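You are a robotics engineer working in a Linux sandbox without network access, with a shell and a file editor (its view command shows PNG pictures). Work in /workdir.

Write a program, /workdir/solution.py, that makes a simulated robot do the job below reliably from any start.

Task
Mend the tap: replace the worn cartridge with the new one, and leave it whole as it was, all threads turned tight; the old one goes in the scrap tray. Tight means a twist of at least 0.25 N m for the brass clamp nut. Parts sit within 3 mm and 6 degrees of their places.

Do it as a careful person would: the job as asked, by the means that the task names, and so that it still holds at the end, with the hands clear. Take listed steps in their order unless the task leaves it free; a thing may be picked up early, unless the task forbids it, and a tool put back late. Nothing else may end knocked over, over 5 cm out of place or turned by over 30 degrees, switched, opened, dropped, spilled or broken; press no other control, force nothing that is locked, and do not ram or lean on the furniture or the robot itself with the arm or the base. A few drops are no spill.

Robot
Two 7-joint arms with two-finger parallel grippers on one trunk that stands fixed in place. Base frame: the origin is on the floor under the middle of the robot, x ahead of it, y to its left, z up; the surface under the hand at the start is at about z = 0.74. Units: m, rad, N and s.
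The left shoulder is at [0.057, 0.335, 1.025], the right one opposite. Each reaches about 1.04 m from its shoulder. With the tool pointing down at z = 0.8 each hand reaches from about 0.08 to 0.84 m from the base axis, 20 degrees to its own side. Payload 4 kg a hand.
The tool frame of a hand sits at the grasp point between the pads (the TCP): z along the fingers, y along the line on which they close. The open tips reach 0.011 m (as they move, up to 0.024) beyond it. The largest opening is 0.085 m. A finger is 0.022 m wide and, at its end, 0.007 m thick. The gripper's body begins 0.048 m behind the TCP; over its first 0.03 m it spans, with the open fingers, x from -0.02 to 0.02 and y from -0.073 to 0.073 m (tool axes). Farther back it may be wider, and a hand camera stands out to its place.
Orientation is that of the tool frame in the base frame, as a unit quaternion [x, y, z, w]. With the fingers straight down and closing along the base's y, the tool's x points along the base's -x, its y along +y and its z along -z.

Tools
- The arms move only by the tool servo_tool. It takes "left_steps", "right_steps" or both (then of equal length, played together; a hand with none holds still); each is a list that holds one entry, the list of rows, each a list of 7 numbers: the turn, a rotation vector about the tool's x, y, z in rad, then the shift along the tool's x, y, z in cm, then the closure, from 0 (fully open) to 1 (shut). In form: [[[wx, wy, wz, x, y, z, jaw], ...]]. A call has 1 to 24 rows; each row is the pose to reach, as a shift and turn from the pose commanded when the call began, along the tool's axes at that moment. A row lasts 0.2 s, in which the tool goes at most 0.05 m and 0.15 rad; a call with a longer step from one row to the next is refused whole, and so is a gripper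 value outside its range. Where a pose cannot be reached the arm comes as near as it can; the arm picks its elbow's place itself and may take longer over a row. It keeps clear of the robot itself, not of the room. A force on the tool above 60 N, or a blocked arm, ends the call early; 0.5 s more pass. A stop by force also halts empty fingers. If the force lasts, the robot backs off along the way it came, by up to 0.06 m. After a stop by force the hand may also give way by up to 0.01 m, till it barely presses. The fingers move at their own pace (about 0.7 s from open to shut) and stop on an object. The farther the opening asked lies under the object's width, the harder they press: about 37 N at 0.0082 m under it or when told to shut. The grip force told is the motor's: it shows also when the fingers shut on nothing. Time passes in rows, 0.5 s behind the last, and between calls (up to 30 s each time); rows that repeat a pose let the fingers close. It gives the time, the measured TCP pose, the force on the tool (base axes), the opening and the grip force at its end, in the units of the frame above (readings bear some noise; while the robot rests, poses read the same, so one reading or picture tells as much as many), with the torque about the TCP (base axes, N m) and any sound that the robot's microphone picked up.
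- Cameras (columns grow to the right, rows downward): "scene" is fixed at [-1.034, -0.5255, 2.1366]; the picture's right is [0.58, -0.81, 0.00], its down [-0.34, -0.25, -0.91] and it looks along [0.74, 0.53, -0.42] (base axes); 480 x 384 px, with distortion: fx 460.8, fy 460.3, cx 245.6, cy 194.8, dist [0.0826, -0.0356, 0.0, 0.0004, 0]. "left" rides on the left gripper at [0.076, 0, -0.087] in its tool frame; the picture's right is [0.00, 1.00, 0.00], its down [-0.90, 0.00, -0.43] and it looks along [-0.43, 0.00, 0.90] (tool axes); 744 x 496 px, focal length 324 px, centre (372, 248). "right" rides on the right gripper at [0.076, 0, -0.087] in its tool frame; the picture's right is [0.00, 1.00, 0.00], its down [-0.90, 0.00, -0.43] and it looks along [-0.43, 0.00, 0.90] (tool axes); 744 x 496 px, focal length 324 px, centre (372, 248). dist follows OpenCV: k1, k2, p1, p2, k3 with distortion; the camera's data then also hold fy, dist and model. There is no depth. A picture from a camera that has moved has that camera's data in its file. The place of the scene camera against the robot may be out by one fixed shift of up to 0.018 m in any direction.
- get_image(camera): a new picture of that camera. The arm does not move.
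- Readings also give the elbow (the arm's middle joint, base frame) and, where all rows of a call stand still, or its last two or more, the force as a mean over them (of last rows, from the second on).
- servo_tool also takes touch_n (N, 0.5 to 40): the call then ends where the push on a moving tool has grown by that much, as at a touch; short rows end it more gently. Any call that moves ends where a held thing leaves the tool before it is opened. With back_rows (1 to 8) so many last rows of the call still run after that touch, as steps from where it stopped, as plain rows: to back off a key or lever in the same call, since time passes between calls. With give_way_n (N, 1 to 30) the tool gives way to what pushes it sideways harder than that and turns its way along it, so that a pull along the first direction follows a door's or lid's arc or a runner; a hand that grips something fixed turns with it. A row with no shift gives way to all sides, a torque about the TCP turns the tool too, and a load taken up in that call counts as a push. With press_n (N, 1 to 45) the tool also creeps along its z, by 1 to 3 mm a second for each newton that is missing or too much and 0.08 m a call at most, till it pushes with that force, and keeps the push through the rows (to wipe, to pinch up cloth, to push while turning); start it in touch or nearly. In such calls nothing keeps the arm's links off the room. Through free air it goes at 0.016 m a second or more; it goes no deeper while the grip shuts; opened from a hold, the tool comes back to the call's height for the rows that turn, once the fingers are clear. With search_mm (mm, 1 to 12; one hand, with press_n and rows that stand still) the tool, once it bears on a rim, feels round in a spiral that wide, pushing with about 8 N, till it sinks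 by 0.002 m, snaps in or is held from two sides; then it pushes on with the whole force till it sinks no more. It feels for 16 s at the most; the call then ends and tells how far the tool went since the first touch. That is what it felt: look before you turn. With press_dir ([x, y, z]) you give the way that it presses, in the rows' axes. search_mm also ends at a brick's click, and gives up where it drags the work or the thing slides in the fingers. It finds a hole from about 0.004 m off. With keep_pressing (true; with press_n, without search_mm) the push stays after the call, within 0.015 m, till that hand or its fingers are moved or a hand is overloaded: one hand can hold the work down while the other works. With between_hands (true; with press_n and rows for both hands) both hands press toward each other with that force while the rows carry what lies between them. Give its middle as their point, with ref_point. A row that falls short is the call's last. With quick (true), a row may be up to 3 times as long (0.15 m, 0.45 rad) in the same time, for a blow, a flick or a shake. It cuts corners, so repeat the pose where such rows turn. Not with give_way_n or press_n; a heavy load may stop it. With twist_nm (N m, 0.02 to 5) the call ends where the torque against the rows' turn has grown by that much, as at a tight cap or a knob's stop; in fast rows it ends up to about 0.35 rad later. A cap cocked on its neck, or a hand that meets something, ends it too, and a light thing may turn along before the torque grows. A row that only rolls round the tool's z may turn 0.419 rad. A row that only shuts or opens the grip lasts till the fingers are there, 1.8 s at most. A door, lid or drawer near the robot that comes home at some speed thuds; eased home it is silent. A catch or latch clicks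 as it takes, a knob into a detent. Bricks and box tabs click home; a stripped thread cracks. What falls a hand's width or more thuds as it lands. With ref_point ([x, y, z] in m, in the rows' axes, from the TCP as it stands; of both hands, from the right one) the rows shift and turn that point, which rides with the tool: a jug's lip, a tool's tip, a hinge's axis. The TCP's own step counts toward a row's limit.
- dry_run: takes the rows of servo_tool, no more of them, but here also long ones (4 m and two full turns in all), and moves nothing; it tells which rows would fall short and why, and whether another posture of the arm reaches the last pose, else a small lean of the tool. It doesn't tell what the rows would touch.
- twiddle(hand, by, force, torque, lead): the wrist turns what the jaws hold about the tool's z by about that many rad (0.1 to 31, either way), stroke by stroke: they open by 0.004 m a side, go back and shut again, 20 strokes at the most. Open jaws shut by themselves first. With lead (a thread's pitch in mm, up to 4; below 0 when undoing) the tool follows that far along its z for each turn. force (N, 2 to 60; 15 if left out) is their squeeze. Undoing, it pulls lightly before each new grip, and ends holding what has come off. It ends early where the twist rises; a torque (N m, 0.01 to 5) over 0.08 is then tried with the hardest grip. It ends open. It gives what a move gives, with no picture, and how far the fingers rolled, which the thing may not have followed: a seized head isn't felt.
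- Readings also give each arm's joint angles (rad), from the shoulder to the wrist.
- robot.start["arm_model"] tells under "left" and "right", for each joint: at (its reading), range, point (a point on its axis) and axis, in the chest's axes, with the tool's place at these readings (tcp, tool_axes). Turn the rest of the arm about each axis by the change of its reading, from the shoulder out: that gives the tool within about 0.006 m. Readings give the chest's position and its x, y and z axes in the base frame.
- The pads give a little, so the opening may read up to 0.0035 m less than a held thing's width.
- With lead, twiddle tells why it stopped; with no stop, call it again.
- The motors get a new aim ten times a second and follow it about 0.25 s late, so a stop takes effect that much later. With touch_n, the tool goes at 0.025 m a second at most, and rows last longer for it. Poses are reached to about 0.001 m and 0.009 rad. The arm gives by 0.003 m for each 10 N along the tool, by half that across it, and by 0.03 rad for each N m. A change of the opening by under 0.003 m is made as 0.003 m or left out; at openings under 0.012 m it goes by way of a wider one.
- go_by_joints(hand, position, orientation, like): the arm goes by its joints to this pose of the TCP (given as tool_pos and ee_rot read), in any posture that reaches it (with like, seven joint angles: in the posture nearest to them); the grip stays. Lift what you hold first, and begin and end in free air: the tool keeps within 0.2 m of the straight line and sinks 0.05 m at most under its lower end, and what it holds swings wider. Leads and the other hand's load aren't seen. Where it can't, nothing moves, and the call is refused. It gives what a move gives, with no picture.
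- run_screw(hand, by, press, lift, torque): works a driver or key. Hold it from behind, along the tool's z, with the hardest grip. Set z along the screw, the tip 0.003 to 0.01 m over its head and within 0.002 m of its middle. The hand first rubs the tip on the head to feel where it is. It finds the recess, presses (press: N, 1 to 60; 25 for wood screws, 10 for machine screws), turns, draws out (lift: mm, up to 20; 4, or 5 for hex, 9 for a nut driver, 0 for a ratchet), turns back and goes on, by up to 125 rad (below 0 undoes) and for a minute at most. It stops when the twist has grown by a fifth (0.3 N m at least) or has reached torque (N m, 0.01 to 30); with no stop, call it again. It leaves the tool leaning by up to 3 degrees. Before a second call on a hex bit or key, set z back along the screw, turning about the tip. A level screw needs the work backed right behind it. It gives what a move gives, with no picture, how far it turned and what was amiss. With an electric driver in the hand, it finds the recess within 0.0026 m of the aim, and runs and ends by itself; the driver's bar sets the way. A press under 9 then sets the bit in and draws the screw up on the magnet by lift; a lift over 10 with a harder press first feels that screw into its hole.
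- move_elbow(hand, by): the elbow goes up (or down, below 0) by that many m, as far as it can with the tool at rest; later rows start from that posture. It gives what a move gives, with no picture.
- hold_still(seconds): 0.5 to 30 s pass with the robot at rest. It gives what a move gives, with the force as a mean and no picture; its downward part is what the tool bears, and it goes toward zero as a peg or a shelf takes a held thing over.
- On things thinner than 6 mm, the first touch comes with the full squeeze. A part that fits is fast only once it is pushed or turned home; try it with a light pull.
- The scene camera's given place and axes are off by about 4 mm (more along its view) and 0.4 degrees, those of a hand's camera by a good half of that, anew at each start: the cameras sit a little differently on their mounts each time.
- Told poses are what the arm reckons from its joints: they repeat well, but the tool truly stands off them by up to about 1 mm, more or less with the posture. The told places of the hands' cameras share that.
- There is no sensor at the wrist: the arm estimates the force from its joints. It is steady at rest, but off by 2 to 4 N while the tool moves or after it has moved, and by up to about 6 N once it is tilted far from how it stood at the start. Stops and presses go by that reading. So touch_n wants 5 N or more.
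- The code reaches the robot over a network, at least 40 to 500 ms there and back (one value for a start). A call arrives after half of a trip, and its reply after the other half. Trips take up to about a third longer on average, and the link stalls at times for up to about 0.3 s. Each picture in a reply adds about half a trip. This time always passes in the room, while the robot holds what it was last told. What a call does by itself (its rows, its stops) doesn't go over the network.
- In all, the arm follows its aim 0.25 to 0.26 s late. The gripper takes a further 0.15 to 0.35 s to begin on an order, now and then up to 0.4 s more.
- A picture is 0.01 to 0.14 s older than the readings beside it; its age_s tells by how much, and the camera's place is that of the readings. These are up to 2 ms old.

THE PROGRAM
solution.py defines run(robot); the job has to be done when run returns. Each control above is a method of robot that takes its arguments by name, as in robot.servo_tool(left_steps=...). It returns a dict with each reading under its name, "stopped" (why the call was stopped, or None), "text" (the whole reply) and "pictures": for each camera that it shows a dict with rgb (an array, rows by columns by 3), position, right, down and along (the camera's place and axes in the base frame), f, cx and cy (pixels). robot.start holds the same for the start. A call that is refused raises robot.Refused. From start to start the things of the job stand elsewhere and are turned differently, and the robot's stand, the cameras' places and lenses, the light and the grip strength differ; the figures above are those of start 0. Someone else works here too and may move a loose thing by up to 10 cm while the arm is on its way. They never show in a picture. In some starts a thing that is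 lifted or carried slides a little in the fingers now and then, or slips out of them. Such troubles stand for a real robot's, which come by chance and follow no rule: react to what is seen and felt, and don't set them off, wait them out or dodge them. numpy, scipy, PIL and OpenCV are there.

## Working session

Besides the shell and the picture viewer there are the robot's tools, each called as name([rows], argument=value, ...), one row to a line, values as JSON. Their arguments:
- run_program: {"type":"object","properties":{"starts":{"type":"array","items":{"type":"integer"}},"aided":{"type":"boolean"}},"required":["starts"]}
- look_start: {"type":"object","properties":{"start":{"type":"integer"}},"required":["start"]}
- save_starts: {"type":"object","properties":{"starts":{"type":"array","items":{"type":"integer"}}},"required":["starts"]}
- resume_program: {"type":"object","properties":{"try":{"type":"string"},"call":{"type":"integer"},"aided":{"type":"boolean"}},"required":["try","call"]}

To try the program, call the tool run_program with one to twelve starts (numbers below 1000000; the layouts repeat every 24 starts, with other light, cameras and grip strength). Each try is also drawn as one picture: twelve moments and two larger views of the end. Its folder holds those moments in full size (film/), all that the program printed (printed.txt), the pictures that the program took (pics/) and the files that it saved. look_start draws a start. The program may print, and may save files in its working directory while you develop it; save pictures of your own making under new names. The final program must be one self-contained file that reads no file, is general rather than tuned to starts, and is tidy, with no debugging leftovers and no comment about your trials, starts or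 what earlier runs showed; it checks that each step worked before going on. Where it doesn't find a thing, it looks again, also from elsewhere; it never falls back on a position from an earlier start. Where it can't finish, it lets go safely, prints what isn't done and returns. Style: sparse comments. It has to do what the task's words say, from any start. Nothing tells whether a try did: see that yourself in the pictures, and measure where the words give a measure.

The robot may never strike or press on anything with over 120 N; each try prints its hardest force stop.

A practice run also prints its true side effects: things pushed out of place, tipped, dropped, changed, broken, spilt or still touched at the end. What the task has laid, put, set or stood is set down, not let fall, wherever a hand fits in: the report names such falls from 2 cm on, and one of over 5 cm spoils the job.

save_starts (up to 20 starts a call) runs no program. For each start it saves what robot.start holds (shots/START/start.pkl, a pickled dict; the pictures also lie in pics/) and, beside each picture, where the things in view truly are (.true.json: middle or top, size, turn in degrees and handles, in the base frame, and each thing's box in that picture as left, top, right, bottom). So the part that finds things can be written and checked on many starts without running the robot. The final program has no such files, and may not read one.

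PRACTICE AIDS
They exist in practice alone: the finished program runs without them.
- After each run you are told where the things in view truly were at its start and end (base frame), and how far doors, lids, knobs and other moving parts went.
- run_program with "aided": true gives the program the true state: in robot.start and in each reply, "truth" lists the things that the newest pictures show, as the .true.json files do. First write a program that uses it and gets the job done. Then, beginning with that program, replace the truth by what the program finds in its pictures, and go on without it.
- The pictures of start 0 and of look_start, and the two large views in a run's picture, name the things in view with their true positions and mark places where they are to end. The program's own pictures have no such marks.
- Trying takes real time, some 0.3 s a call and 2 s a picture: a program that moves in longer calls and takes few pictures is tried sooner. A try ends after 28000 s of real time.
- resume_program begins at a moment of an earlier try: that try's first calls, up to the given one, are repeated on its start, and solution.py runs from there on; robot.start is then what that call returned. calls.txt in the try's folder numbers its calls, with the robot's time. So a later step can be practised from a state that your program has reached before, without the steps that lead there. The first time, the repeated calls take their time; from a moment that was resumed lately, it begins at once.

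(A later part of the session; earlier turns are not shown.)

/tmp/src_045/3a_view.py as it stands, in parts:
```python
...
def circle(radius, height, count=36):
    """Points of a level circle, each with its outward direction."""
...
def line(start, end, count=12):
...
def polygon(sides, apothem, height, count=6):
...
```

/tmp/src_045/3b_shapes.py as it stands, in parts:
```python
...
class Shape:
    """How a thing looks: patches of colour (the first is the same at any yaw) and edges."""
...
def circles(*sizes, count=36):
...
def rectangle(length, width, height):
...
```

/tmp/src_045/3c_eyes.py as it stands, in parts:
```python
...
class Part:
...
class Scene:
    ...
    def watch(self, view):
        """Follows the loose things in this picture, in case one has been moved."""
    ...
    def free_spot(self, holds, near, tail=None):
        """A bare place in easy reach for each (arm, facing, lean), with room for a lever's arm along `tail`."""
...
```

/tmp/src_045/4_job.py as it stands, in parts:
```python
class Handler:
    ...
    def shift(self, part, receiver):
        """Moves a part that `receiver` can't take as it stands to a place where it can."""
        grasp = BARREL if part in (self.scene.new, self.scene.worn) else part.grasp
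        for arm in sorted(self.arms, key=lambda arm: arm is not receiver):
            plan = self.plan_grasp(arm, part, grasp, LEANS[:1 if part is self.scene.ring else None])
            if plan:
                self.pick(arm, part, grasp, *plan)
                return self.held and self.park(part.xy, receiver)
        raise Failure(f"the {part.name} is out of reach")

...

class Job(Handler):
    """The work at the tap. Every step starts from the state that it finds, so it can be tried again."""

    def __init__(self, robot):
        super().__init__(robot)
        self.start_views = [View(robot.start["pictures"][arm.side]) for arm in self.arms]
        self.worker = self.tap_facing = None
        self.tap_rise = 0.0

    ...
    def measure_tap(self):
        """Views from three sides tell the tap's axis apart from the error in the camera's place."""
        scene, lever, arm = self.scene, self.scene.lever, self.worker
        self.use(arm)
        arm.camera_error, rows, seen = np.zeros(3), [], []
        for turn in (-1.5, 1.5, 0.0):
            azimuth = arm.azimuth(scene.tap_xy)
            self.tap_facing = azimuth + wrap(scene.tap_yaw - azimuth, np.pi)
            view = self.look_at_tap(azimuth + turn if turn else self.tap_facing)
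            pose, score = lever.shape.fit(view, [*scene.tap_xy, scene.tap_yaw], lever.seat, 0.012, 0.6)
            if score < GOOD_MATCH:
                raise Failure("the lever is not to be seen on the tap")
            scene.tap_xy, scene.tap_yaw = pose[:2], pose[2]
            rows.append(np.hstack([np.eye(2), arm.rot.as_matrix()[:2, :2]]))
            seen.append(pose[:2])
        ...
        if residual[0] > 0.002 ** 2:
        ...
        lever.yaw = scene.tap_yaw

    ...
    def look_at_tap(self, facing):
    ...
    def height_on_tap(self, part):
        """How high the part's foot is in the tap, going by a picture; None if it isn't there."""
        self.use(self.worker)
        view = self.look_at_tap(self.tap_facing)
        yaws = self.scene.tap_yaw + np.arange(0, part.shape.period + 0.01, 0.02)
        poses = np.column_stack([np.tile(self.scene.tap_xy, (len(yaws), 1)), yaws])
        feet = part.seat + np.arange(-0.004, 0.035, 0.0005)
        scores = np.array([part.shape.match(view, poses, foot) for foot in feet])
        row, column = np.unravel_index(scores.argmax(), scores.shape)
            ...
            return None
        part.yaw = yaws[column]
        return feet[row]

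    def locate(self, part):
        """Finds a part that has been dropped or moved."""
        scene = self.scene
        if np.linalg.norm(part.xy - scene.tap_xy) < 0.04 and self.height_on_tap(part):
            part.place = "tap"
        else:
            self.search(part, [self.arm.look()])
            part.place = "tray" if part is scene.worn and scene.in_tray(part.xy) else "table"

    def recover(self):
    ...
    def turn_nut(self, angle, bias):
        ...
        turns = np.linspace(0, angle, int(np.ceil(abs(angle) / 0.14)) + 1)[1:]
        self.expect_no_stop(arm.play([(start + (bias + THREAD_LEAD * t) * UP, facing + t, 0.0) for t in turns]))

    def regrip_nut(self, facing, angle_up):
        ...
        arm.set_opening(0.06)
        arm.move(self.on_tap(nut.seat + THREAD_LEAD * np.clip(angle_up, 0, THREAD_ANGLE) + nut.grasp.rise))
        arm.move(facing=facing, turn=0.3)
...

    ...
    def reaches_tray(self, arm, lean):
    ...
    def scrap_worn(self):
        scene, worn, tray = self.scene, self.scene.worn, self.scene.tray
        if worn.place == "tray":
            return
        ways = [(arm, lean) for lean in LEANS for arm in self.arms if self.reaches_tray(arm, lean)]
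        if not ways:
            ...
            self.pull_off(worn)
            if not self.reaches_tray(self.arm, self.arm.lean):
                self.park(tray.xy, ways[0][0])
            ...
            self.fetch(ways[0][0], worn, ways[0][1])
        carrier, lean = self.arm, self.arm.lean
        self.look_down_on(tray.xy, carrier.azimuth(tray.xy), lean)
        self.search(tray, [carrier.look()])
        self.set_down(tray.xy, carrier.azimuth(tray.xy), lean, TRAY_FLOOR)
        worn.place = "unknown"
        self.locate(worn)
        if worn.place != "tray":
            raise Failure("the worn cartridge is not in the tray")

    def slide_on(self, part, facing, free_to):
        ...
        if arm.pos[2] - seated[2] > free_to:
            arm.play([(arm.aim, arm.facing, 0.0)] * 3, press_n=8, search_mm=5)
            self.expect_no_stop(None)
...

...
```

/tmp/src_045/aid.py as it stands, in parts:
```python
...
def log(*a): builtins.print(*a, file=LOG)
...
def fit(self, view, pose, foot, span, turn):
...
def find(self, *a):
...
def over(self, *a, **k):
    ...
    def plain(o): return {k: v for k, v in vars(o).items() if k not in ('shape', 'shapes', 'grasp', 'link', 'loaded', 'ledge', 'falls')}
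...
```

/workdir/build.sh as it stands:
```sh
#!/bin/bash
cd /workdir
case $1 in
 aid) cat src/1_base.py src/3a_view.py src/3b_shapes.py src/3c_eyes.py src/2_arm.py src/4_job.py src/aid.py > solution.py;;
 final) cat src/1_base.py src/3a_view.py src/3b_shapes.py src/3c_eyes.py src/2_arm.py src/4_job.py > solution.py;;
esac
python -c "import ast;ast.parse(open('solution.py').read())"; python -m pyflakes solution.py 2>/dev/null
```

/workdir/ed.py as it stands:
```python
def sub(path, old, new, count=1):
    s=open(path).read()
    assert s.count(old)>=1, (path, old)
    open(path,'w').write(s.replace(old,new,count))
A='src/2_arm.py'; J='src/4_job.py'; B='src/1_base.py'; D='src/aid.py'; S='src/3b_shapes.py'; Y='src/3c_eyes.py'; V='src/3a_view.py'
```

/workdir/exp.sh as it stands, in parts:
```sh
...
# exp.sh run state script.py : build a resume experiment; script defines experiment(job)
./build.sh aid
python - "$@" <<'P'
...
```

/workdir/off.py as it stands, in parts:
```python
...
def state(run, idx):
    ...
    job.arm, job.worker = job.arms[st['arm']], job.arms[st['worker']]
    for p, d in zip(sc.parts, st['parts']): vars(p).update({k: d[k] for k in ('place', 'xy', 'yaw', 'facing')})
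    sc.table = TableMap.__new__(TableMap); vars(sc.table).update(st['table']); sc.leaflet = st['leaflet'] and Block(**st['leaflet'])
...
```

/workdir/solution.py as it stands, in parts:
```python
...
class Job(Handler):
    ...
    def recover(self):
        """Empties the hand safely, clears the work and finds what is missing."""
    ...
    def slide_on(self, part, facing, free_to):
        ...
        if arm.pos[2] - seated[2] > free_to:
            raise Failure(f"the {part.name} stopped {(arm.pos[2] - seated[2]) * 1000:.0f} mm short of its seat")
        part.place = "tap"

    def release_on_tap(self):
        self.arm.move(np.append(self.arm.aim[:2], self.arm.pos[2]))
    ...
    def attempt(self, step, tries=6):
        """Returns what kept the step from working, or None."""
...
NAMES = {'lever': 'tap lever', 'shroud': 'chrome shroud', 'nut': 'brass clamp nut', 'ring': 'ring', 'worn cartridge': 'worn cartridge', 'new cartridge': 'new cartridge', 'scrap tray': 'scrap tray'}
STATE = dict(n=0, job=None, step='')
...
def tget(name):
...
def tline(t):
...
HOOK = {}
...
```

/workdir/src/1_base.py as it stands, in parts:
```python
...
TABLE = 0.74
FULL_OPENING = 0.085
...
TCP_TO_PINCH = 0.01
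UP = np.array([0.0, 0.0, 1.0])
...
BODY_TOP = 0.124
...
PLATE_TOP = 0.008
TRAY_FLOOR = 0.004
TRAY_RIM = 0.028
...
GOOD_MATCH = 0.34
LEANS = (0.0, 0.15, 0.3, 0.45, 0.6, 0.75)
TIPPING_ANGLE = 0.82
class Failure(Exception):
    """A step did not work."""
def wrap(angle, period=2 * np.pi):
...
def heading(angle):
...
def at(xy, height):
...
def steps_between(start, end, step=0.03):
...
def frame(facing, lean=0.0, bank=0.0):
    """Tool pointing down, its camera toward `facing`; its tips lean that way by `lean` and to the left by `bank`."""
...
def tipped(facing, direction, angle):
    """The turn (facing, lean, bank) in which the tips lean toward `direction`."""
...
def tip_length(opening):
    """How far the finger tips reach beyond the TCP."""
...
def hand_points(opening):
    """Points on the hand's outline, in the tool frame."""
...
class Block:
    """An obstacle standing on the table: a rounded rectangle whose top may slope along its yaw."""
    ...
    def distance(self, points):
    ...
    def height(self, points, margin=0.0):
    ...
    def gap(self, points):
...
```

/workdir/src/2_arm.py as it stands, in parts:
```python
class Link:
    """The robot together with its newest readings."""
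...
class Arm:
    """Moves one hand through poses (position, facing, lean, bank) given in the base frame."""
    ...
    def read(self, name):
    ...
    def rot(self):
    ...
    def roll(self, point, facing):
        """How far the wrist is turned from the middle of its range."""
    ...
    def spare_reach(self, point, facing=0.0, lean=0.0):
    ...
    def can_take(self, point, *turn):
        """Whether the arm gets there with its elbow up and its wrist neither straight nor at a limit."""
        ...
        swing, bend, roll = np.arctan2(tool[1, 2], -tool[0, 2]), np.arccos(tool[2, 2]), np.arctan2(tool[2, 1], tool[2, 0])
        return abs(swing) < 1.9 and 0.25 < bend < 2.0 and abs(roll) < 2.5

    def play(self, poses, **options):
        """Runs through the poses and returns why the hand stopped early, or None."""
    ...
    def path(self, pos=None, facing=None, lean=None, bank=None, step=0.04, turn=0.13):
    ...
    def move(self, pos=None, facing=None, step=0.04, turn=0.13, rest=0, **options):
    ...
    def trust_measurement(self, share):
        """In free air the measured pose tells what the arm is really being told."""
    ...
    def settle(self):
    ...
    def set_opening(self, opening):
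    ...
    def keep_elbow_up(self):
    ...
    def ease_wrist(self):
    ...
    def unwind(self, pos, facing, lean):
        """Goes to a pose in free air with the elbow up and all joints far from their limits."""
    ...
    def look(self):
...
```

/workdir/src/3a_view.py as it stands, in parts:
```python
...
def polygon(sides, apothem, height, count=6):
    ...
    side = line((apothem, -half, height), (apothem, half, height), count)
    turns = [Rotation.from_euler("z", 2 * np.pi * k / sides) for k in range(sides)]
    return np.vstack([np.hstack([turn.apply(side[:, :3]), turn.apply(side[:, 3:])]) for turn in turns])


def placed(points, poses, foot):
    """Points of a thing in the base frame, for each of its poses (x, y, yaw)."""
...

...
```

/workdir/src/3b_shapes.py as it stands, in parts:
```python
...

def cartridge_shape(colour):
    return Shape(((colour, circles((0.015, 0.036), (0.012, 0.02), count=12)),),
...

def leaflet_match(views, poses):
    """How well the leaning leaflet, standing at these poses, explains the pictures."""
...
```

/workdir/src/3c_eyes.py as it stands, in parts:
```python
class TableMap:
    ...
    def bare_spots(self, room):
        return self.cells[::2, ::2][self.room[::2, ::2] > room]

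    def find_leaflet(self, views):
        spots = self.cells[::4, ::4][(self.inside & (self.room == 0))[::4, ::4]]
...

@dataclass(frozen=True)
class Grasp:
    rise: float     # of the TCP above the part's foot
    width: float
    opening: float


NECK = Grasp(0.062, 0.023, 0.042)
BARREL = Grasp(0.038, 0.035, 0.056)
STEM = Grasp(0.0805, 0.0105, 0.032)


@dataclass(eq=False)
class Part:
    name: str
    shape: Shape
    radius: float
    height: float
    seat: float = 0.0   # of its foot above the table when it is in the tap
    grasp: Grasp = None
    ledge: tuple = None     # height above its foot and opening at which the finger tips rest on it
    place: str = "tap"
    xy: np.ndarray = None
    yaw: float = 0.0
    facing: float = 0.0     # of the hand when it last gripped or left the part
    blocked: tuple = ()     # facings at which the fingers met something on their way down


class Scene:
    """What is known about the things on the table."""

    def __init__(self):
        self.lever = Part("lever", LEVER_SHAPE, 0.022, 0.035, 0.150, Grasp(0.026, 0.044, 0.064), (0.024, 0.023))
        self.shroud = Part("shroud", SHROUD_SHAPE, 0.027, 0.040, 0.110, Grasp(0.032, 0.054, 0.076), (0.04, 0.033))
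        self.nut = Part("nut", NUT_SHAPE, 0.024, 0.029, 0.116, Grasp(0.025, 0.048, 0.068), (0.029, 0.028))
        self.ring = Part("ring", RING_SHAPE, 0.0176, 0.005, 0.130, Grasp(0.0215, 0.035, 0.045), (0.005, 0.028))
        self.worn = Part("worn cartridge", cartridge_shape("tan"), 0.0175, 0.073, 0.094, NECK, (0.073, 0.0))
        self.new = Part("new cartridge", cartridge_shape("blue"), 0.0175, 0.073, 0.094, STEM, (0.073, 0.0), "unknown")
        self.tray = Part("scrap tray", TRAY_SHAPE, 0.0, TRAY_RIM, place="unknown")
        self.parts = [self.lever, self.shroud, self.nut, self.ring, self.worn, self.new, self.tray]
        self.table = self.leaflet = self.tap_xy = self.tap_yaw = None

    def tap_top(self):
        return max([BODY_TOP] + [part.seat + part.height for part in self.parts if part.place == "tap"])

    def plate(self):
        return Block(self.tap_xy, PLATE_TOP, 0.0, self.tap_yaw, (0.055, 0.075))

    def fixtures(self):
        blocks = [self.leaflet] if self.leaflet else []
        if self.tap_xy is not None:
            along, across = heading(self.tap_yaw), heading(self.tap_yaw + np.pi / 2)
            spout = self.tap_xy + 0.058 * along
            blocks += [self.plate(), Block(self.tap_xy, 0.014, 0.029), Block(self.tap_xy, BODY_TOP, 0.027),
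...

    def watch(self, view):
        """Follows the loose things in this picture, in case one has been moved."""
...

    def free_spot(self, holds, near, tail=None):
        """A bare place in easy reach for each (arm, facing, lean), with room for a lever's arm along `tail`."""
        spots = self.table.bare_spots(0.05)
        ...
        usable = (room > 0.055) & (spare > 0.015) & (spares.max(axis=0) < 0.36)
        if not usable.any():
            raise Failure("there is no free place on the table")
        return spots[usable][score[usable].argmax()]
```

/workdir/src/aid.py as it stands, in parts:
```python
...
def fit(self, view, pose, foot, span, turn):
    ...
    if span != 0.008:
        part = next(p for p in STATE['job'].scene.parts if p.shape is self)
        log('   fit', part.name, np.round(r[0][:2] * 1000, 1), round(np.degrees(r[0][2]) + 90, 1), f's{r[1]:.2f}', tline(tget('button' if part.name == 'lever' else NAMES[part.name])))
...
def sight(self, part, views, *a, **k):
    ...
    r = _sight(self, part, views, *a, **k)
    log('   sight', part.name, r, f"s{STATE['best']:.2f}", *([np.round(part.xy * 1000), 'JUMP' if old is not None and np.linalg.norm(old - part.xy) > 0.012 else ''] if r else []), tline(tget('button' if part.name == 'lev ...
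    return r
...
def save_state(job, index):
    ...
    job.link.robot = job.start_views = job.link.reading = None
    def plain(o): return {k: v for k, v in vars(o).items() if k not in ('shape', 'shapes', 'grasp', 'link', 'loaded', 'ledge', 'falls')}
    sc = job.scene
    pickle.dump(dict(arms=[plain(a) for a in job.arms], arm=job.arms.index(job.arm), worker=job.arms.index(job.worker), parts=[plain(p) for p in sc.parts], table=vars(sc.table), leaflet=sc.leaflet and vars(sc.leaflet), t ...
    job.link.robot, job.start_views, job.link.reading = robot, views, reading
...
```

```bash
cd /workdir && cat > /tmp/e.py <<'P'
from ed import *
sub(V,'''def placed(points, poses, foot):''','''def drum(radius, start, end, height):
    """The sides and the upper rims of a cylinder that lies along x."""
    sides = [line((start + 0.002, y, height), (end - 0.002, y, height), int((end - start) / 0.003))
             for y in (-radius, radius)]
    rims = [[x, radius * np.cos(a), height + radius * np.sin(a), 1, 0, 0]
            for x in (start, end) for a in np.linspace(0.2, np.pi - 0.2, int(radius / 0.002))]
    return np.vstack(sides + rims)


def moved(points, turn, shift=0.0):
    return np.hstack([turn.apply(points[:, :3]) + shift, turn.apply(points[:, 3:])])


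def placed(points, poses, foot):''')
sub(V,'''    turns = [Rotation.from_euler("z", 2 * np.pi * k / sides) for k in range(sides)]
    return np.vstack([np.hstack([turn.apply(side[:, :3]), turn.apply(side[:, 3:])]) for turn in turns])''','''    return np.vstack([moved(side, Rotation.from_euler("z", 2 * np.pi * k / sides)) for k in range(sides)])''')

s=open(S).read(); a=s.index("def cartridge_shape"); b=s.index("def leaflet_match")
open(S,'w').write(s[:a]+'''@dataclass(frozen=True)
class Grasp:
    rise: float             # of the TCP above the part's foot
    width: float
    opening: float
    turns: tuple = None     # of the hand from the part's yaw; any if None
    offset: tuple = (0.0, 0.0)


@dataclass(frozen=True, eq=False)
class Rest:
    """One way in which a thing stands or lies."""
    shape: Shape
    radius: float
    height: float
    grasp: Grasp = None
    top: float = None       # where its top points, from its yaw, if it lies on its side


LENGTHWISE = (0.0, np.pi)
NECK = Grasp(0.062, 0.023, 0.042)
BARREL = Grasp(0.038, 0.035, 0.056)
STEM = Grasp(0.0805, 0.0105, 0.032, tuple(np.arange(4) * np.pi / 2))


def lying(colour, drums, rise, period=2 * np.pi):
    """Cylinders (radius, start, end) on one axis, lying on the first of them with the last as the top."""
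    radius = drums[0][0]
    ridge = [line((start + 0.003, 0, radius + r), (end - 0.003, 0, radius + r), 6) for r, start, end in drums[:2]]
    shape = Shape(((colour, circle(0.008, 1.7 * radius, 12)), (colour, np.vstack(ridge))),
                  np.vstack([drum(*sizes, radius) for sizes in drums]), period)
    return Rest(shape, max(np.hypot(r, end) for r, _, end in drums + [drums[0][::2] + drums[0][1:2]]), 2 * radius,
                Grasp(rise, 2 * radius, min(2 * radius + 0.028, 0.08), LENGTHWISE), 0.0)


def cartridge_rests(colour, grasp):
    standing = Shape(((colour, circles((0.015, 0.036), (0.012, 0.02), count=12)),),
                     np.vstack([circles((0.0175, 0.036), (0.0115, 0.055)),
                                rectangle(0.012, 0.009, 0.072), rectangle(0.012, 0.009, 0.056)]), np.pi)
    return [Rest(standing, 0.0175, 0.073, grasp),
            lying(colour, [(0.0175, -0.021, 0.015), (0.0115, 0.015, 0.035), (0.0055, 0.035, 0.052)], 0.026)]


def overturned_lever(roll):
    """The lever with its bore showing, rolled about its arm by this angle."""
    turn = Rotation.from_euler("x", roll)
    shift = 0.016 * UP - turn.apply(0.02 * UP) * UP
    arm = [line((0.03, y, 0.014), (0.098, y, 0.029), 18) for y in (-0.0085, 0.0085)]
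    edges = np.vstack([circle(0.02175, 0.0), rectangle(0.012, 0.009, 0.0)[::2]] + arm)
    shape = Shape((("metal", moved(circle(0.012, 0.0, 12), turn, shift)),), moved(edges, turn, shift), 2 * np.pi)
    grasp = Grasp(0.0266, 0.012, 0.042, LENGTHWISE, (0.042, -0.02 * np.sin(roll)))
    return Rest(shape, 0.03, 0.046, grasp, -np.copysign(np.pi / 2, roll))


def lever_on_side(side):
    """The lever lying on its hub's rim, with the button to the left (1) or to the right (-1)."""
    hub = moved(np.vstack([drum(0.022, -0.012, 0.011, 0.022), drum(0.009, 0.013, 0.023, 0.022)]),
                Rotation.from_euler("z", side * np.pi / 2))
    arm = [line((0.028, side * y, 0.025), (0.098, side * (y + 0.015), 0.016), 18) for y in (0.0015, 0.0085)]
    shape = Shape((("metal", circle(0.007, 0.042, 12)),), np.vstack([hub] + arm), 2 * np.pi)
    return Rest(shape, 0.03, 0.046, Grasp(0.0266, 0.012, 0.042, LENGTHWISE, (0.042, side * 0.008)), side * np.pi / 2)


def lever_rests():
    halves = [(colour, circle(0.002, 0.035, 4) + (0, y, 0, 0, 0, 0)) for colour, y in (("blue", 0.004), ("red", -0.004))]
    arm = [line((0.028, side * y, z), (0.095, side * y, z + 0.0145))
           for side in (-1, 1) for y, z in ((0.0085, 0.0175), (0.007, 0.0205))]
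    shape = Shape((("button", circle(0.004, 0.035, 8)), ("metal", circle(0.015, 0.024, 16)), *halves),
                  np.vstack([circles((0.008, 0.035), (0.009, 0.033), (0.01875, 0.024), (0.02175, 0.019), count=28),
                             line((-0.007, 0, 0.035), (0.007, 0, 0.035))] + arm), 2 * np.pi)
    turns = tuple(end + turn for end in LENGTHWISE for turn in (0.0, 0.35, -0.35, 0.7, -0.7))
    return [Rest(shape, 0.022, 0.035, Grasp(0.026, 0.044, 0.064, turns)), lever_on_side(1), lever_on_side(-1),
            overturned_lever(2.34), overturned_lever(-2.34), overturned_lever(np.pi)]


def shroud_rests():
    around = ("table", circle(0.034, 0.04, 16))
    standing = Shape((("metal", circles((0.016, 0.04), (0.021, 0.04), count=12)), around),
                     circles((0.0125, 0.04), (0.02375, 0.04), (0.02675, 0.036)))
    inverted = Shape((("metal", circle(0.019, 0.02, 16)), around),
                     circles((0.0125, 0.003), (0.0248, 0.04), (0.02675, 0.04)))
    return [Rest(standing, 0.027, 0.04, Grasp(0.032, 0.054, 0.076)), Rest(inverted, 0.027, 0.04, Grasp(0.028, 0.054, 0.078)),
            lying("metal", [(0.027, -0.02, 0.02)], 0.031, np.pi)]


def nut_rests():
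    standing = Shape((("brass", circle(0.0155, 0.029, 16)),),
                     np.vstack([circles((0.01175, 0.029), (0.0235, 0.021)), polygon(6, 0.018, 0.029)]), np.pi / 3)
    inverted = Shape((("brass", circle(0.0215, 0.029, 16)),), circles((0.01175, 0.008), (0.0195, 0.029), (0.0235, 0.029)))
    return [Rest(standing, 0.024, 0.029, Grasp(0.025, 0.048, 0.068)), Rest(inverted, 0.024, 0.029, Grasp(0.025, 0.048, 0.074)),
            lying("brass", [(0.024, -0.017, 0.004), (0.0195, 0.004, 0.012)], 0.028)]


RING_REST = Rest(Shape((("red", circle(0.0148, 0.005, 16)), ("not red", circle(0.005, 0.005, 8))),
                       circles((0.01175, 0.0033), (0.01775, 0.0033))), 0.0176, 0.005, Grasp(0.0215, 0.035, 0.045))
TRAY_REST = Rest(Shape((("red", circles((0.02, 0.028), (0.04, 0.028), count=12)), ("red", rectangle(0.12, 0.09, 0.028)),
                        ("not red", rectangle(0.15, 0.12, 0.028))), rectangle(0.13, 0.1, 0.028), np.pi), 0.0, TRAY_RIM)


'''+s[b:])
sub(S,"max(np.hypot(r, end) for r, _, end in drums + [drums[0][::2] + drums[0][1:2]])","max(np.hypot(r, x) for r, *ends in drums for x in ends)")

s=open(Y).read(); a=s.index("@dataclass(frozen=True)\nclass Grasp"); b=s.index("    def tap_top")
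s=s[:a]+'''class Part:
    """A loose thing: how it can rest (upright first), how it sits in the tap and where it is now."""

    def __init__(self, name, rests, seat=0.0, ledge=None, place="tap"):
        self.name, self.rests, self.rest = name, rests, rests[0]
        self.seat = seat        # of its foot above the table when it is in the tap
        self.ledge = ledge      # height above its foot and opening at which the finger tips rest on it
        self.place, self.xy, self.yaw = place, None, 0.0
        self.facing = 0.0       # of the hand when it last gripped the part
        self.blocked = []       # facings at which the fingers met something on their way down

    @property
    def fallen(self):
        return self.rest is not self.rests[0]

    def grip_point(self, grasp):
        return self.xy + grasp.offset[0] * heading(self.yaw) + grasp.offset[1] * heading(self.yaw + np.pi / 2)

    def righting_direction(self, facing):
        """Where the finger tips have to swing to raise the top of the fallen part."""
        return facing + np.pi if self.rest.top is None else self.yaw + self.rest.top


class Scene:
    """What is known about the things on the table."""

    def __init__(self):
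        self.lever = Part("lever", lever_rests(), 0.150, (0.024, 0.023))
        self.shroud = Part("shroud", shroud_rests(), 0.110, (0.04, 0.033))
        self.nut = Part("nut", nut_rests(), 0.116, (0.029, 0.028))
        self.ring = Part("ring", [RING_REST], 0.130, (0.005, 0.028))
        self.worn = Part("worn cartridge", cartridge_rests("tan", NECK), 0.094, (0.073, 0.0))
        self.new = Part("new cartridge", cartridge_rests("blue", STEM), 0.094, (0.073, 0.0), "unknown")
        self.tray = Part("scrap tray", [TRAY_REST], place="unknown")
        self.parts = [self.lever, self.shroud, self.nut, self.ring, self.worn, self.new, self.tray]
        self.table = self.leaflet = self.tap_xy = self.tap_yaw = None

    def tap_top(self):
        return max([BODY_TOP] + [part.seat + part.rest.height for part in self.parts if part.place == "tap"])

    def plate(self):
        return Block(self.tap_xy, PLATE_TOP, 0.0, self.tap_yaw, (0.055, 0.075))

    def tray_outline(self):
        return Block(self.tray.xy, TRAY_RIM, 0.0, self.tray.yaw, (0.065, 0.05))

    def fixtures(self):
        blocks = [self.leaflet] if self.leaflet else []
        if self.tap_xy is not None:
            along, across = heading(self.tap_yaw), heading(self.tap_yaw + np.pi / 2)
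            blocks += [self.plate(), Block(self.tap_xy, 0.014, 0.029), Block(self.tap_xy, BODY_TOP, 0.027),
                       Block(self.tap_xy + 0.058 * along, 0.088, 0.0, self.tap_yaw, (0.058, 0.016))]
            blocks += [Block(self.tap_xy + x * along + y * across, 0.014, 0.008)
                       for x in (-0.045, 0.045) for y in (-0.06, 0.06)]
        return blocks

    def blocks_of(self, part):
        if part.place not in ("tap", "table", "tray") or part.place == "tap" and self.tap_xy is None:
            return []
        if part is self.tray:
            sides = [(part.yaw + k * np.pi / 2, *(0.062, 0.047)[::1 - k % 2 * 2]) for k in range(4)]
            return [Block(part.xy + out * heading(yaw), TRAY_RIM, 0.004, yaw, (0.0, half)) for yaw, out, half in sides]
        xy, foot = (self.tap_xy, part.seat) if part.place == "tap" else (part.xy, self.floor_at(part.xy))
        blocks = [Block(xy, foot + part.rest.height + 0.002, part.rest.radius)]
        if part is self.lever:
            blocks.append(Block(xy + 0.05 * heading(part.yaw), foot + 0.037, 0.01 + 0.02 * part.fallen, part.yaw, (0.045, 0.0)))
        return blocks

    def blocks(self, ignore=()):
        return self.fixtures() + [block for part in self.parts if part not in ignore for block in self.blocks_of(part)]

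    def room(self, spots):
        return np.min([block.distance(spots) for block in self.blocks()], axis=0)

    def in_tray(self, xy):
        return self.tray.place == "table" and self.tray_outline().distance(xy) <= 0

    def floor_at(self, xy):
        if self.tap_xy is not None and self.plate().distance(xy) <= 0:
            return PLATE_TOP
        return TRAY_FLOOR * self.in_tray(xy)

    def sight(self, part, views, foot=0.0, within=None, rests=None):
        """Looks for a thing in these pictures and notes where and how it lies, if it is found."""
        spots = self.table.spots()
        if within:
            spots = spots[np.linalg.norm(spots - part.xy, axis=1) < within]
        others = self.blocks([part, self.tray]) if part is not self.tray else self.fixtures()
        tops = np.column_stack([spots, np.full(len(spots), TABLE + foot + np.clip(part.rest.height, 0.012, 0.03))])
        fits = []
        for view in views:
            rays = tops[:, None] + np.linspace(0, 0.7, 24)[:, None] * (view.position - tops[:, None])
            in_sight = np.ones(len(spots), bool)
            for block in others:
                in_sight &= block.gap(rays).min(axis=1) > 0
            fits += [(*rest.shape.find(view, spots[in_sight], foot), rest) for rest in rests or [part.rest]]
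        pose, score, rest = max(fits, key=lambda fit: fit[1])
        if score > GOOD_MATCH:
            part.xy, part.rest = pose[:2], rest
            part.yaw += wrap(pose[2] - part.yaw, rest.shape.period or 2 * np.pi)
        return score > GOOD_MATCH

'''+s[s.index("    def watch"):]
open(Y,'w').write(s)
sub(Y,'''    def find_leaflet''','''    def strike_out(self, xy):
        self.room[np.linalg.norm(self.cells - xy, axis=-1) < 0.08] = 0

    def find_leaflet''')
P
python /tmp/e.py; grep -n "part\.\(shape\|radius\|height\|grasp\)\|lever\.\(shape\|grasp\)\|nut\.\(grasp\)" src/4_job.py src/aid.py | wc -l
```

```text
15
```

```bash
cd /workdir && cat > /tmp/h.py <<'P'


class Handler:
    """Finds, carries and sets down the loose things, with one hand at a time."""

    def __init__(self, robot):
        self.link = Link(robot)
        self.arms = [Arm(self.link, side) for side in ("left", "right")]
        self.arm = self.arms[0]
        self.scene = Scene()
        self.grasp = None

    @property
    def held(self):
        return self.arm.loaded

    def holding(self):
        return self.arm.read("grasp_force") > 8 and self.arm.width > 0.004

    def expect_no_stop(self, stop):
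        if self.held and not self.holding():
            part, self.arm.loaded = self.held, None
            part.place, part.xy = "unknown", self.arm.pos[:2]
            raise Failure(f"the {part.name} left the fingers")
        if stop:
            raise Failure(stop)

    def outline(self, turn, opening):
        """The hand and what it holds, as offsets from the TCP."""
        points = frame(*turn).apply(hand_points(opening))
        if self.held:
            part, foot = self.held, -self.grasp.rise - 0.008
            along = heading(turn[0] + part.yaw - part.facing)
            rim = [np.append(part.rest.radius * heading(a), foot) for a in np.arange(8) * np.pi / 4]
            if part is self.scene.lever:
                rim += [np.append(r * along, foot + 0.01) for r in (0.04, 0.07, 0.1)]
            points = np.vstack([points, rim - np.append(self.grasp.offset[0] * along, 0)])
        return points

    def hand_room(self, pos, turn, opening, ignore=None):
        """How near the hand comes to other things on its way down to this pose."""
        points = pos + self.outline(turn, opening)
        points = np.vstack([points + rise * UP for rise in (0.0, 0.015, 0.03, 0.045)])
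        floor = self.scene.floor_at(pos[:2])
        return min(block.gap(points).min() for block in self.scene.blocks([ignore]) if block.top != floor)

    def clear_height(self, pos, *turn, floor=0.015):
        """The lowest height of the TCP at which the hand passes over everything at this place."""
        offsets = self.outline(turn, self.arm.opening)
        points = pos + offsets
        lowest = np.full(len(points), TABLE + floor)
        for block in self.scene.blocks():
            near = block.distance(points) < 0.025
            lowest[near] = np.maximum(lowest, block.height(points, 0.02) + 0.008)[near]
        return (lowest - offsets[:, 2]).max()

    def route(self, pos, facing, lean=0.0, bank=0.0):
        """Poses that lead up, over whatever is in the way and down to the given one."""
        arm = self.arm
        turn = (arm.azimuth(pos) + arm.roll(pos, facing), lean, bank)
        floor = 0.08 if np.linalg.norm((pos - arm.aim)[:2]) > 0.03 else 0.015
        across = [(arm.aim, *arm.turn)] + arm.path(pos, *turn, step=0.03, turn=0.12)
        heights = np.array([max(pose[0][2], self.clear_height(*pose, floor=floor)) for pose in across])
        heights = np.minimum(np.maximum.accumulate(heights), np.maximum.accumulate(heights[::-1])[::-1])
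        for k in range(1, len(heights)):
            heights[k] = max(heights[k], heights[k - 1] - 0.03)
            heights[-k - 1] = max(heights[-k - 1], heights[-k] - 0.03)
        across = [(np.append(pose[0][:2], z), *pose[1:]) for pose, z in zip(across, heights)]
        rise = [(p, *arm.turn) for p in steps_between(arm.aim, across[0][0])]
        sink = [(p, *turn) for p in steps_between(across[-1][0], pos)]
        return rise + across[1:] + sink

    def travel(self, pos, *turn):
        arm = self.arm
        stop = arm.play(self.route(pos, *turn))
        if arm.wrist_flipped and not self.held and (stop or not arm.lean):
            self.untangle()
            stop = arm.play(self.route(pos, *turn))
        self.expect_no_stop(stop)
        arm.trust_measurement(0.3)
        arm.keep_elbow_up()

    def hover(self, pos, *turn):
        """Goes to this pose, or above it as far as the things round it require."""
        self.travel(np.append(pos[:2], max(pos[2], self.clear_height(pos, *turn))), *turn)

    def overview(self):
        self.arm.unwind(at([0.55, np.copysign(0.2, self.arm.shoulder[1])], 0.46), 0.0, 0.44)

    def untangle(self):
        """A leaning hand can leave the wrist flipped over; it is turned back high above the table."""
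        arm = self.arm
        arm.ease_wrist()
        high = at([0.45, np.copysign(0.3, arm.shoulder[1])], 0.46)
        self.expect_no_stop(arm.play(self.route(high, arm.azimuth(high) + np.sign(arm.wrist_roll))))
        self.overview()

    def withdraw(self):
        if self.held:
            raise Failure(f"the {self.held.name} is still in the hand")
        self.arm.opening = FULL_OPENING
        self.travel(at([0.38, np.copysign(0.42, self.arm.shoulder[1])], 0.42), 0.0)

    def use(self, arm):
        if arm is not self.arm:
            self.withdraw()
            self.arm = arm

    def lower_to(self, pos, touch=6):
        """Goes straight down and tells whether something was touched on the way."""
        arm = self.arm
        stop = arm.move(pos, step=0.02, touch_n=touch)
        touched = bool(stop) and "force on the tool changed" in stop
        self.expect_no_stop(None if touched else stop)
        if touched:
            arm.aim = np.append(pos[:2], arm.pos[2])
            arm.command = (arm.aim, frame(*arm.turn))
        return touched

    def lift(self, distance, step=0.02):
        self.expect_no_stop(self.arm.move(self.arm.aim + distance * UP, step=step))

    def lookouts(self, near, height):
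        """Pictures from above: first round `near`, then all over the table."""
        arms = sorted(self.arms, key=lambda arm: arm is not self.arm)
        places = [(self.arm, near + shift) for shift in ((0, 0), (0, 0.14), (0, -0.14), (-0.14, 0))]
        places += [(arm, np.array([x, y * np.sign(arm.shoulder[1])]))
                   for arm in arms[:1 if self.held else 2] for x, y in ((0.66, 0.08), (0.66, 0.36), (0.46, 0.36), (0.46, 0.08))]
        for arm, xy in places:
            if arm.can_take(at(xy, height), arm.azimuth(xy), 0.44):
                self.use(arm)
                if not self.held:
                    arm.opening = FULL_OPENING
                self.hover(at(xy, height), arm.azimuth(xy), 0.44)
                yield arm.look()

    def search(self, part, views, foot=0.0, height=0.3):
        """Finds a thing in these pictures or else from other places."""
        if not self.scene.sight(part, views, foot):
            near = np.array([0.55, 0.0]) if part.xy is None else part.xy
            if not any(self.scene.sight(part, [view], foot) for view in self.lookouts(near, height)):
                raise Failure(f"the {part.name} is not to be seen")

    def confirm(self, part):
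        """Looks at a part from close by, to see how it lies."""
        for lean in LEANS:
            for arm in sorted(self.arms, key=lambda arm: arm is not self.arm):
                facing = arm.azimuth(part.xy)
                pos = at(part.xy - (0.02 + 0.15 * np.sin(lean)) * heading(facing), 0.14)
                if arm.can_take(pos + 0.06 * UP, facing, lean):
                    self.use(arm)
                    arm.opening = FULL_OPENING
                    self.hover(pos, facing, lean)
                    return self.scene.sight(part, [arm.look()], self.scene.floor_at(part.xy), 0.06, part.rests)
        return False

    def locate(self, part):
        """Finds a part that has been dropped, moved or tipped over."""
        if not self.confirm(part):
            if not any(self.scene.sight(part, [view], rests=part.rests) and self.confirm(part)
                       for view in self.lookouts(part.xy, 0.3)):
                raise Failure(f"the {part.name} is not to be seen")
        part.place = "table"

    def grasp_pos(self, xy, foot, grasp, facing, lean=0.0, bank=0.0):
        """Where the TCP goes; leaning pads keep their lowest corner as high as upright ones."""
        rise = grasp.rise + 0.011 * abs(np.sin(lean)) - tip_length(grasp.width) * (1 - np.cos(lean))
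        return at(xy - TCP_TO_PINCH * frame(facing, lean, bank).apply(UP)[:2], foot + rise)

    def pick_pos(self, part, grasp, *turn):
        return self.grasp_pos(part.grip_point(grasp), self.scene.floor_at(part.xy), grasp, *turn)

    def hover_rise(self, part, grasp):
        return max(part.rest.height + 0.035 - grasp.rise, 0.03)

    def plan_grasp(self, arm, part, grasp, leans=(0.0,), suits=lambda facing: True):
        """The best facing and lean for taking a part off the table, or None."""
        facings = part.yaw + np.array(grasp.turns) if grasp.turns else arm.azimuth(part.xy) + np.arange(-5, 6) * 0.4
        options = []
        for facing in filter(suits, facings):
            if any(abs(wrap(facing - other, np.pi)) < 0.3 for other in part.blocked):
                continue
            cost = 0.0002 * abs(arm.roll(part.xy, facing)) + 0.002 * abs(np.sin(2 * (facing - part.yaw))) * bool(grasp.turns)
            # A fallen part is taken with the tips swung back, so that they can swing far forward.
            wanted = -LEANS[-1] * np.cos(part.righting_direction(facing) - facing) * part.fallen
            for lean in leans:
                pos = self.pick_pos(part, grasp, facing, lean)
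                if arm.can_take(pos, facing, lean) and arm.can_take(pos + 0.08 * UP, facing, max(lean, 0)):
                    room = self.hand_room(pos, (facing, lean), grasp.opening, part)
                    if room > 0.004:
                        options.append((min(room, 0.015) - cost - 0.02 * abs(lean - wanted), facing, lean))
        return max(options)[1:] if options else None

    def close_on(self, part, grasp):
        arm = self.arm
        soft = part is self.scene.ring
        if soft:
            arm.set_opening(grasp.width + 0.002)
        arm.set_opening(max(grasp.width - (0.009 if soft else 0.014), 0.0))
        if not self.holding():
            arm.move(rest=3)
        width = arm.width
        if not self.holding() or abs(width - grasp.width) > grasp.slack:
            arm.set_opening(grasp.opening)
            raise Failure(f"the fingers closed to {width * 1000:.0f} mm, not on the {part.name}")
        arm.loaded, self.grasp, part.facing, part.lean = part, grasp, arm.facing, arm.lean

    def let_go(self):
        self.arm.loaded = None
        self.arm.set_opening(self.grasp.opening)

    def pick(self, arm, part, grasp, facing, lean):
        """Takes a part off the table, unless a close look shows that it needs another plan."""
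        self.use(arm)
        arm.opening, above = grasp.opening, self.hover_rise(part, grasp) * UP
        if lean < 0:
            self.hover(self.pick_pos(part, grasp, facing) + above, facing)
        else:
            self.travel(self.pick_pos(part, grasp, facing, lean) + above, facing, lean)
        pose, score = part.rest.shape.fit(arm.look(), [*part.xy, part.yaw], self.scene.floor_at(part.xy), 0.012, 0.8)
        if score < GOOD_MATCH:
            part.place = "unknown"
            raise Failure(f"the {part.name} is not where it was")
        turned = wrap(pose[2] - part.yaw, np.pi / 2) * bool(grasp.turns)
        part.xy, part.yaw, facing = pose[:2], pose[2], arm.facing + turned
        pos = self.pick_pos(part, grasp, facing, lean)
        if abs(turned) > 0.2 or self.hand_room(pos, (facing, lean), grasp.opening, part) < 0.003:
            return
        if lean < 0:
            self.travel(pos + above, facing, lean)
        else:
            self.expect_no_stop(arm.move(pos + above, facing))
        arm.settle()
        if part is self.scene.ring:
            self.lower_to(pos - 0.008 * UP)
        elif self.lower_to(pos, touch=8) and arm.pos[2] > pos[2] + 0.004:
            part.blocked.append(facing)
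            raise Failure(f"the fingers came down on something beside the {part.name}")
        self.close_on(part, grasp)
        part.place, part.blocked = "hand", []
        self.lift(0.025)

    def look_down_on(self, xy, facing, lean):
        """Brings the held part to where it doesn't hide a place, and looks what has changed there."""
        self.hover(self.grasp_pos(xy - 0.13 * np.sin(lean) * heading(facing), 0.125, self.grasp, facing, lean), facing, lean)
        self.scene.watch(self.arm.look())

    def set_down(self, xy, *turn):
        arm, part = self.arm, self.held
        pos = self.grasp_pos(xy, self.scene.floor_at(xy), self.grasp, *turn)
        self.travel(pos + 0.065 * UP, *turn)
        self.lower_to(pos - (0.003 if part.fallen else 0.015) * UP)
        if arm.pos[2] - pos[2] > 0.02:
            self.scene.table.strike_out(xy)
            raise Failure(f"something is in the way of the {part.name}")
        part.xy, part.place = xy, "unknown" if part.fallen else "table"
        part.yaw += arm.facing - part.facing
        self.let_go()
        if part.fallen:
            if part.rest.top is None:
                part.yaw = part.righting_direction(arm.facing)
            self.expect_no_stop(arm.move(arm.aim - 0.06 * arm.rot.apply(UP), step=0.008))
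            self.locate(part)
        else:
            self.lift(self.hover_rise(part, self.grasp))

    def ways_down(self, xy):
        """Turns of the hand in which it can set the held part down here; a fallen part is tipped toward upright."""
        arm, part = self.arm, self.held
        azimuth, pos = arm.azimuth(xy), at(xy, self.grasp.rise)
        if part.lean >= 0 and not part.fallen:
            choices = [[(azimuth, part.lean)]] * int(arm.spare_reach(at(xy, 0.2), azimuth, part.lean) > 0.015)
        else:
            offset = part.facing - part.righting_direction(part.facing)
            choices = [[tipped(side + offset, side, angle) for angle in (TIPPING_ANGLE, 0.0, -TIPPING_ANGLE)]
                       if part.fallen else [(side, part.lean), (side, 0.0)] for side in azimuth + np.array([1.4, -1.4])]
            choices = [turns for turns in choices
                       if all(arm.can_take(pos + rise * UP, *turn) for turn in turns for rise in (0.0, 0.13))]
        return [turns[0] for turns in choices
                if all(self.hand_room(pos, turn, self.grasp.opening) > 0.015 for turn in turns)]

    def park(self, near, receiver):
        """Sets the held part down on a free place from which `receiver` can take it."""
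        arm, part, scene = self.arm, self.held, self.scene
        facing, lean = arm.azimuth(near), max(part.lean, 0) * (not part.fallen)
        tail = facing + part.yaw - part.facing if part is scene.lever else None
        for _ in range(4):
            spots = scene.free_spots([(arm, facing, lean), (receiver, 0.0, 0.0)], near, tail)
            xy, turn = next(((xy, turn) for xy in spots for turn in self.ways_down(xy)), (None, None))
            if xy is None:
                break
            self.look_down_on(xy, turn[0], lean)
            if scene.room(xy) > 0.05 and self.ways_down(xy):
                return self.set_down(xy, *turn)
        raise Failure(f"there is no place for the {part.name}")

    def shift(self, part, receiver):
        """Moves a part that `receiver` can't take as it is to a place where it can."""
        grasp = BARREL if part.rest.grasp in (NECK, STEM) else part.rest.grasp
        for arm in sorted(self.arms, key=lambda arm: arm is not receiver):
            plan = self.plan_grasp(arm, part, grasp, np.union1d(LEANS, np.negative(LEANS)))
            if plan:
                self.pick(arm, part, grasp, *plan)
                return self.held and self.park(part.xy, arm if part.fallen else receiver)
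        part.place, part.blocked = "unknown", []
        raise Failure(f"the {part.name} is out of reach")

    def fetch(self, arm, part, lean=0.0, suits=lambda facing: True):
        for _ in range(8):
            plan = not part.fallen and self.plan_grasp(arm, part, part.rest.grasp, (lean,), suits)
            if plan:
                self.pick(arm, part, part.rest.grasp, *plan)
            else:
                self.shift(part, arm)
            if self.held:
                return
        raise Failure(f"the {part.name} can't be gripped")


P
cat > /tmp/e.py <<'P'
from ed import *
s=open(J).read(); job=s[s.index("class Job(Handler)"):]
open('src/4_hand.py','w').write(open('/tmp/h.py').read()); open(J,'w').write(job)
sub('build.sh',"src/4_job.py","src/4_hand.py src/4_job.py",9); sub('off.py',"'4_job'","'4_hand','4_job'")
open('ed.py','a').write("H='src/4_hand.py'\n")
sub(S,'''    offset: tuple = (0.0, 0.0)
''','''    offset: tuple = (0.0, 0.0)
    slack: float = 0.0035   # of the width
''')
sub(S,'''    grasp = Grasp(0.0266, 0.012, 0.042, LENGTHWISE, (0.042, -0.02 * np.sin(roll)))
    return Rest(shape, 0.03, 0.046, grasp, -np''','''    return Rest(shape, 0.03, 0.046, arm_grasp(-0.02 * np.sin(roll)), -np''')
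sub(S,"Grasp(0.0266, 0.012, 0.042, LENGTHWISE, (0.042, side * 0.008))","arm_grasp(side * 0.008)")
sub(S,"def overturned_lever","def arm_grasp(aside):\n    return Grasp(0.0266, 0.012, 0.042, LENGTHWISE, (0.042, aside), 0.0075)\n\n\ndef overturned_lever")
sub(Y,"self.facing = 0.0       # of the hand","self.facing = self.lean = 0.0   # of the hand")
sub(Y,'''def free_spot(self, holds, near, tail=None):
        """A bare place in easy reach for each (arm, facing, lean), with room for a lever's arm along `tail`."""''','''def free_spots(self, holds, near, tail=None):
        """Bare places, the best first, in reach for each (arm, facing, lean), with room for a lever's arm along `tail`."""''')
sub(Y,'''        if not usable.any():
            raise Failure("there is no free place on the table")
        return spots[usable][score[usable].argmax()]''','''        return spots[usable][np.argsort(-score[usable])]''')
sub(Y,"self.cells[::2, ::2][self.room[::2, ::2] > room]","self.cells[::3, ::3][self.room[::3, ::3] > room]")
sub(A,"return abs(swing) < 1.9 and 0.25 < bend < 2.0 and abs(roll) < 2.5","return abs(swing) < 1.9 and 0.25 < bend < 2.0 and max(abs(roll), abs(self.roll(point, turn[0]))) < 2.45")
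import re
s=open(J).read()
s=s.replace("lever.shape.fit","lever.rest.shape.fit").replace("part.grasp","part.rest.grasp").replace("nut.grasp","nut.rest.grasp")
s=s.replace('''        view = self.look_at_tap(self.tap_facing)
        yaws = self.scene.tap_yaw + np.arange(0, part.shape.period''','''        view, shape = self.look_at_tap(self.tap_facing), part.rests[0].shape
        yaws = self.scene.tap_yaw + np.arange(0, shape.period''').replace("part.shape.match","shape.match")
s=s.replace("        part.yaw = yaws[column]\n","        part.yaw, part.rest = yaws[column], part.rests[0]\n")
open(J,'w').write(s)
sub(J,'''        """Finds a part that has been dropped or moved."""
        scene = self.scene
        if np.linalg.norm(part.xy - scene.tap_xy) < 0.04 and self.height_on_tap(part):
            part.place = "tap"
        else:
            self.search(part, [self.arm.look()])
            part.place = "tray" if part is scene.worn and scene.in_tray(part.xy) else "table"
''','''        if np.linalg.norm(part.xy - self.scene.tap_xy) < 0.04 and self.height_on_tap(part):
            part.place = "tap"
        else:
            super().locate(part)
''')
sub(J,"facing + t, 0.0) for t in turns]","facing + t, 0.0, 0.0) for t in turns]")
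sub(J,"arm.play([(arm.aim, arm.facing, 0.0)] * 3, press_n=8","arm.move(rest=2, press_n=8")
sub(J,'''        if worn.place == "tray":
            return
''','')
sub(J,"        carrier, lean = self.arm, self.arm.lean\n","        carrier, lean = self.arm, worn.lean\n")
sub(J,"self.reaches_tray(self.arm, self.arm.lean)","self.reaches_tray(self.arm, worn.lean)")
sub(J,'''        self.set_down(tray.xy, carrier.azimuth(tray.xy), lean, TRAY_FLOOR)
        worn.place = "unknown"
        self.locate(worn)
        if worn.place != "tray":
            raise Failure("the worn cartridge is not in the tray")
''','''        self.set_down(tray.xy, carrier.azimuth(tray.xy), lean)
        worn.place = "unknown"
        self.locate(worn)
        if not scene.in_tray(worn.xy):
            raise Failure("the worn cartridge is not in the tray")
        worn.place = "tray"
''')
sub(J,"tries=6","tries=8")
sub(D,"if p.shape is self)","if any(r.shape is self for r in p.rests))")
sub(D,'''log('   sight', part.name, r, f"s''','''log('   sight', part.name, r, f"r{part.rests.index(part.rest)} y{np.degrees(wrap(part.yaw)):.0f}" * part.fallen, f"s''')
sub(D,"('shape', 'shapes', 'grasp', 'link', 'loaded', 'ledge', 'falls')","('rest', 'rests', 'link', 'loaded', 'ledge')")
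sub(D,"parts=[plain(p) for p in sc.parts]","parts=[dict(plain(p), r=p.rests.index(p.rest)) for p in sc.parts]")
sub(D,"vars(p).update({k: d[k] for k in ('place', 'xy', 'yaw', 'facing')})","vars(p).update({k: d[k] for k in ('place', 'xy', 'yaw', 'facing')}); p.rest = p.rests[d.get('r', 0)]")
P
python /tmp/e.py; ./build.sh aid; grep -n "self.lever.yaw\|lever.yaw" src/4_job.py | head
```

```text
20:        scene.tap_xy, scene.tap_yaw = scene.lever.xy, scene.lever.yaw
49:        lever.yaw = scene.tap_yaw
319:                   suits=lambda facing: abs(self.worker.roll(scene.tap_xy, facing + scene.tap_yaw - lever.yaw)) < 2.0)
320:        self.slide_on(lever, lever.facing + scene.tap_yaw - lever.yaw, 0.008)
322:        if self.height_on_tap(lever) is None or abs(wrap(lever.yaw - scene.tap_yaw)) > np.radians(5):
```

```bash
cd /workdir && python - <<'P'
from ed import *
sub(J,'''mm short of its seat")
        part.place = "tap"
''','''mm short of its seat")
        part.place = "tap"
        part.yaw += arm.facing - part.facing
''')
P
cat > exp_drop.py <<'P'

def print(*a): log('!!', *a)
def drops(job):
    sc = job.scene
    rng = np.random.default_rng(int(sc.tap_xy.sum() * 1e6) + SEED)
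    out = []
    for part in [getattr(sc, n) for n in rng.permutation(WHICH)]:
        log('== drop', part.name)
        def let_fall():
            job.fetch(job.worker, part); arm = job.arm
            for _ in range(300):
                xy = sc.tap_xy + rng.uniform(*RANGE) * heading(rng.uniform(0, 6.3))
                turn = (arm.azimuth(xy) + rng.uniform(-1.5, 1.5), *rng.uniform(-TILT, TILT, 2))
                pos = at(xy, rng.uniform(*HIGH) + job.grasp.rise)
                if arm.can_take(pos, *turn) and arm.can_take(pos + 0.1 * UP, *turn) and sc.leaflet.distance(xy) > 0.08 and xy[0] > 0.42 and not sc.in_tray(xy): break
            job.hover(pos, *turn)
            arm.loaded = None; arm.set_opening(FULL_OPENING); arm.move(rest=5)
            part.place, part.xy = 'unknown', arm.pos[:2]
        if job.attempt(let_fall): out.append(f'{part.name[:5]}:nofetch'); continue
        STATE['job'].arm.look('fell'); t0 = dict(tget(NAMES[part.name])); c0 = STATE['calls']
        log('== recover', part.name, tline(t0))
        def back():
            if part.place == 'unknown': job.recover()
            job.fetch(job.worker, part); job.park(sc.tap_xy, job.worker)
        why = job.attempt(back, 4)
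        t1 = tget(NAMES[part.name])
        out.append(f"{part.name[:5]} t{t0['tilt']}>{t1['tilt']} {STATE['calls'] - c0}c {why[-22:] if why else ''}")
        log('== result', out[-1])
        if why:
            if job.held: break
            part.place = 'lost'
            if 'centre' in t1: sc.table.strike_out(np.array(t1['centre'][:2]))
            WHICH_LOST.append(part)
    builtins.print('; '.join(out))
    raise StopIteration
WHICH_LOST = []
_fetch = Job.fetch
def fetch(self, arm, part, *a, **k):
    if part in WHICH_LOST: raise Failure('lost')
    return _fetch(self, arm, part, *a, **k)
Job.fetch = fetch
HOOK[8] = drops
_run = run
def run(robot):
    try: _run(robot)
    except StopIteration: pass
P
cat > drop.sh <<'E'
#!/bin/bash
./build.sh aid; echo "$1" >> solution.py; cat exp_drop.py >> solution.py
E
chmod +x drop.sh; ./drop.sh "SEED=0; WHICH=['lever','shroud','nut','new','ring']; RANGE=(0.08,0.2); TILT=0.8; HIGH=(0.06,0.14)"
```

```text
(no output)
```

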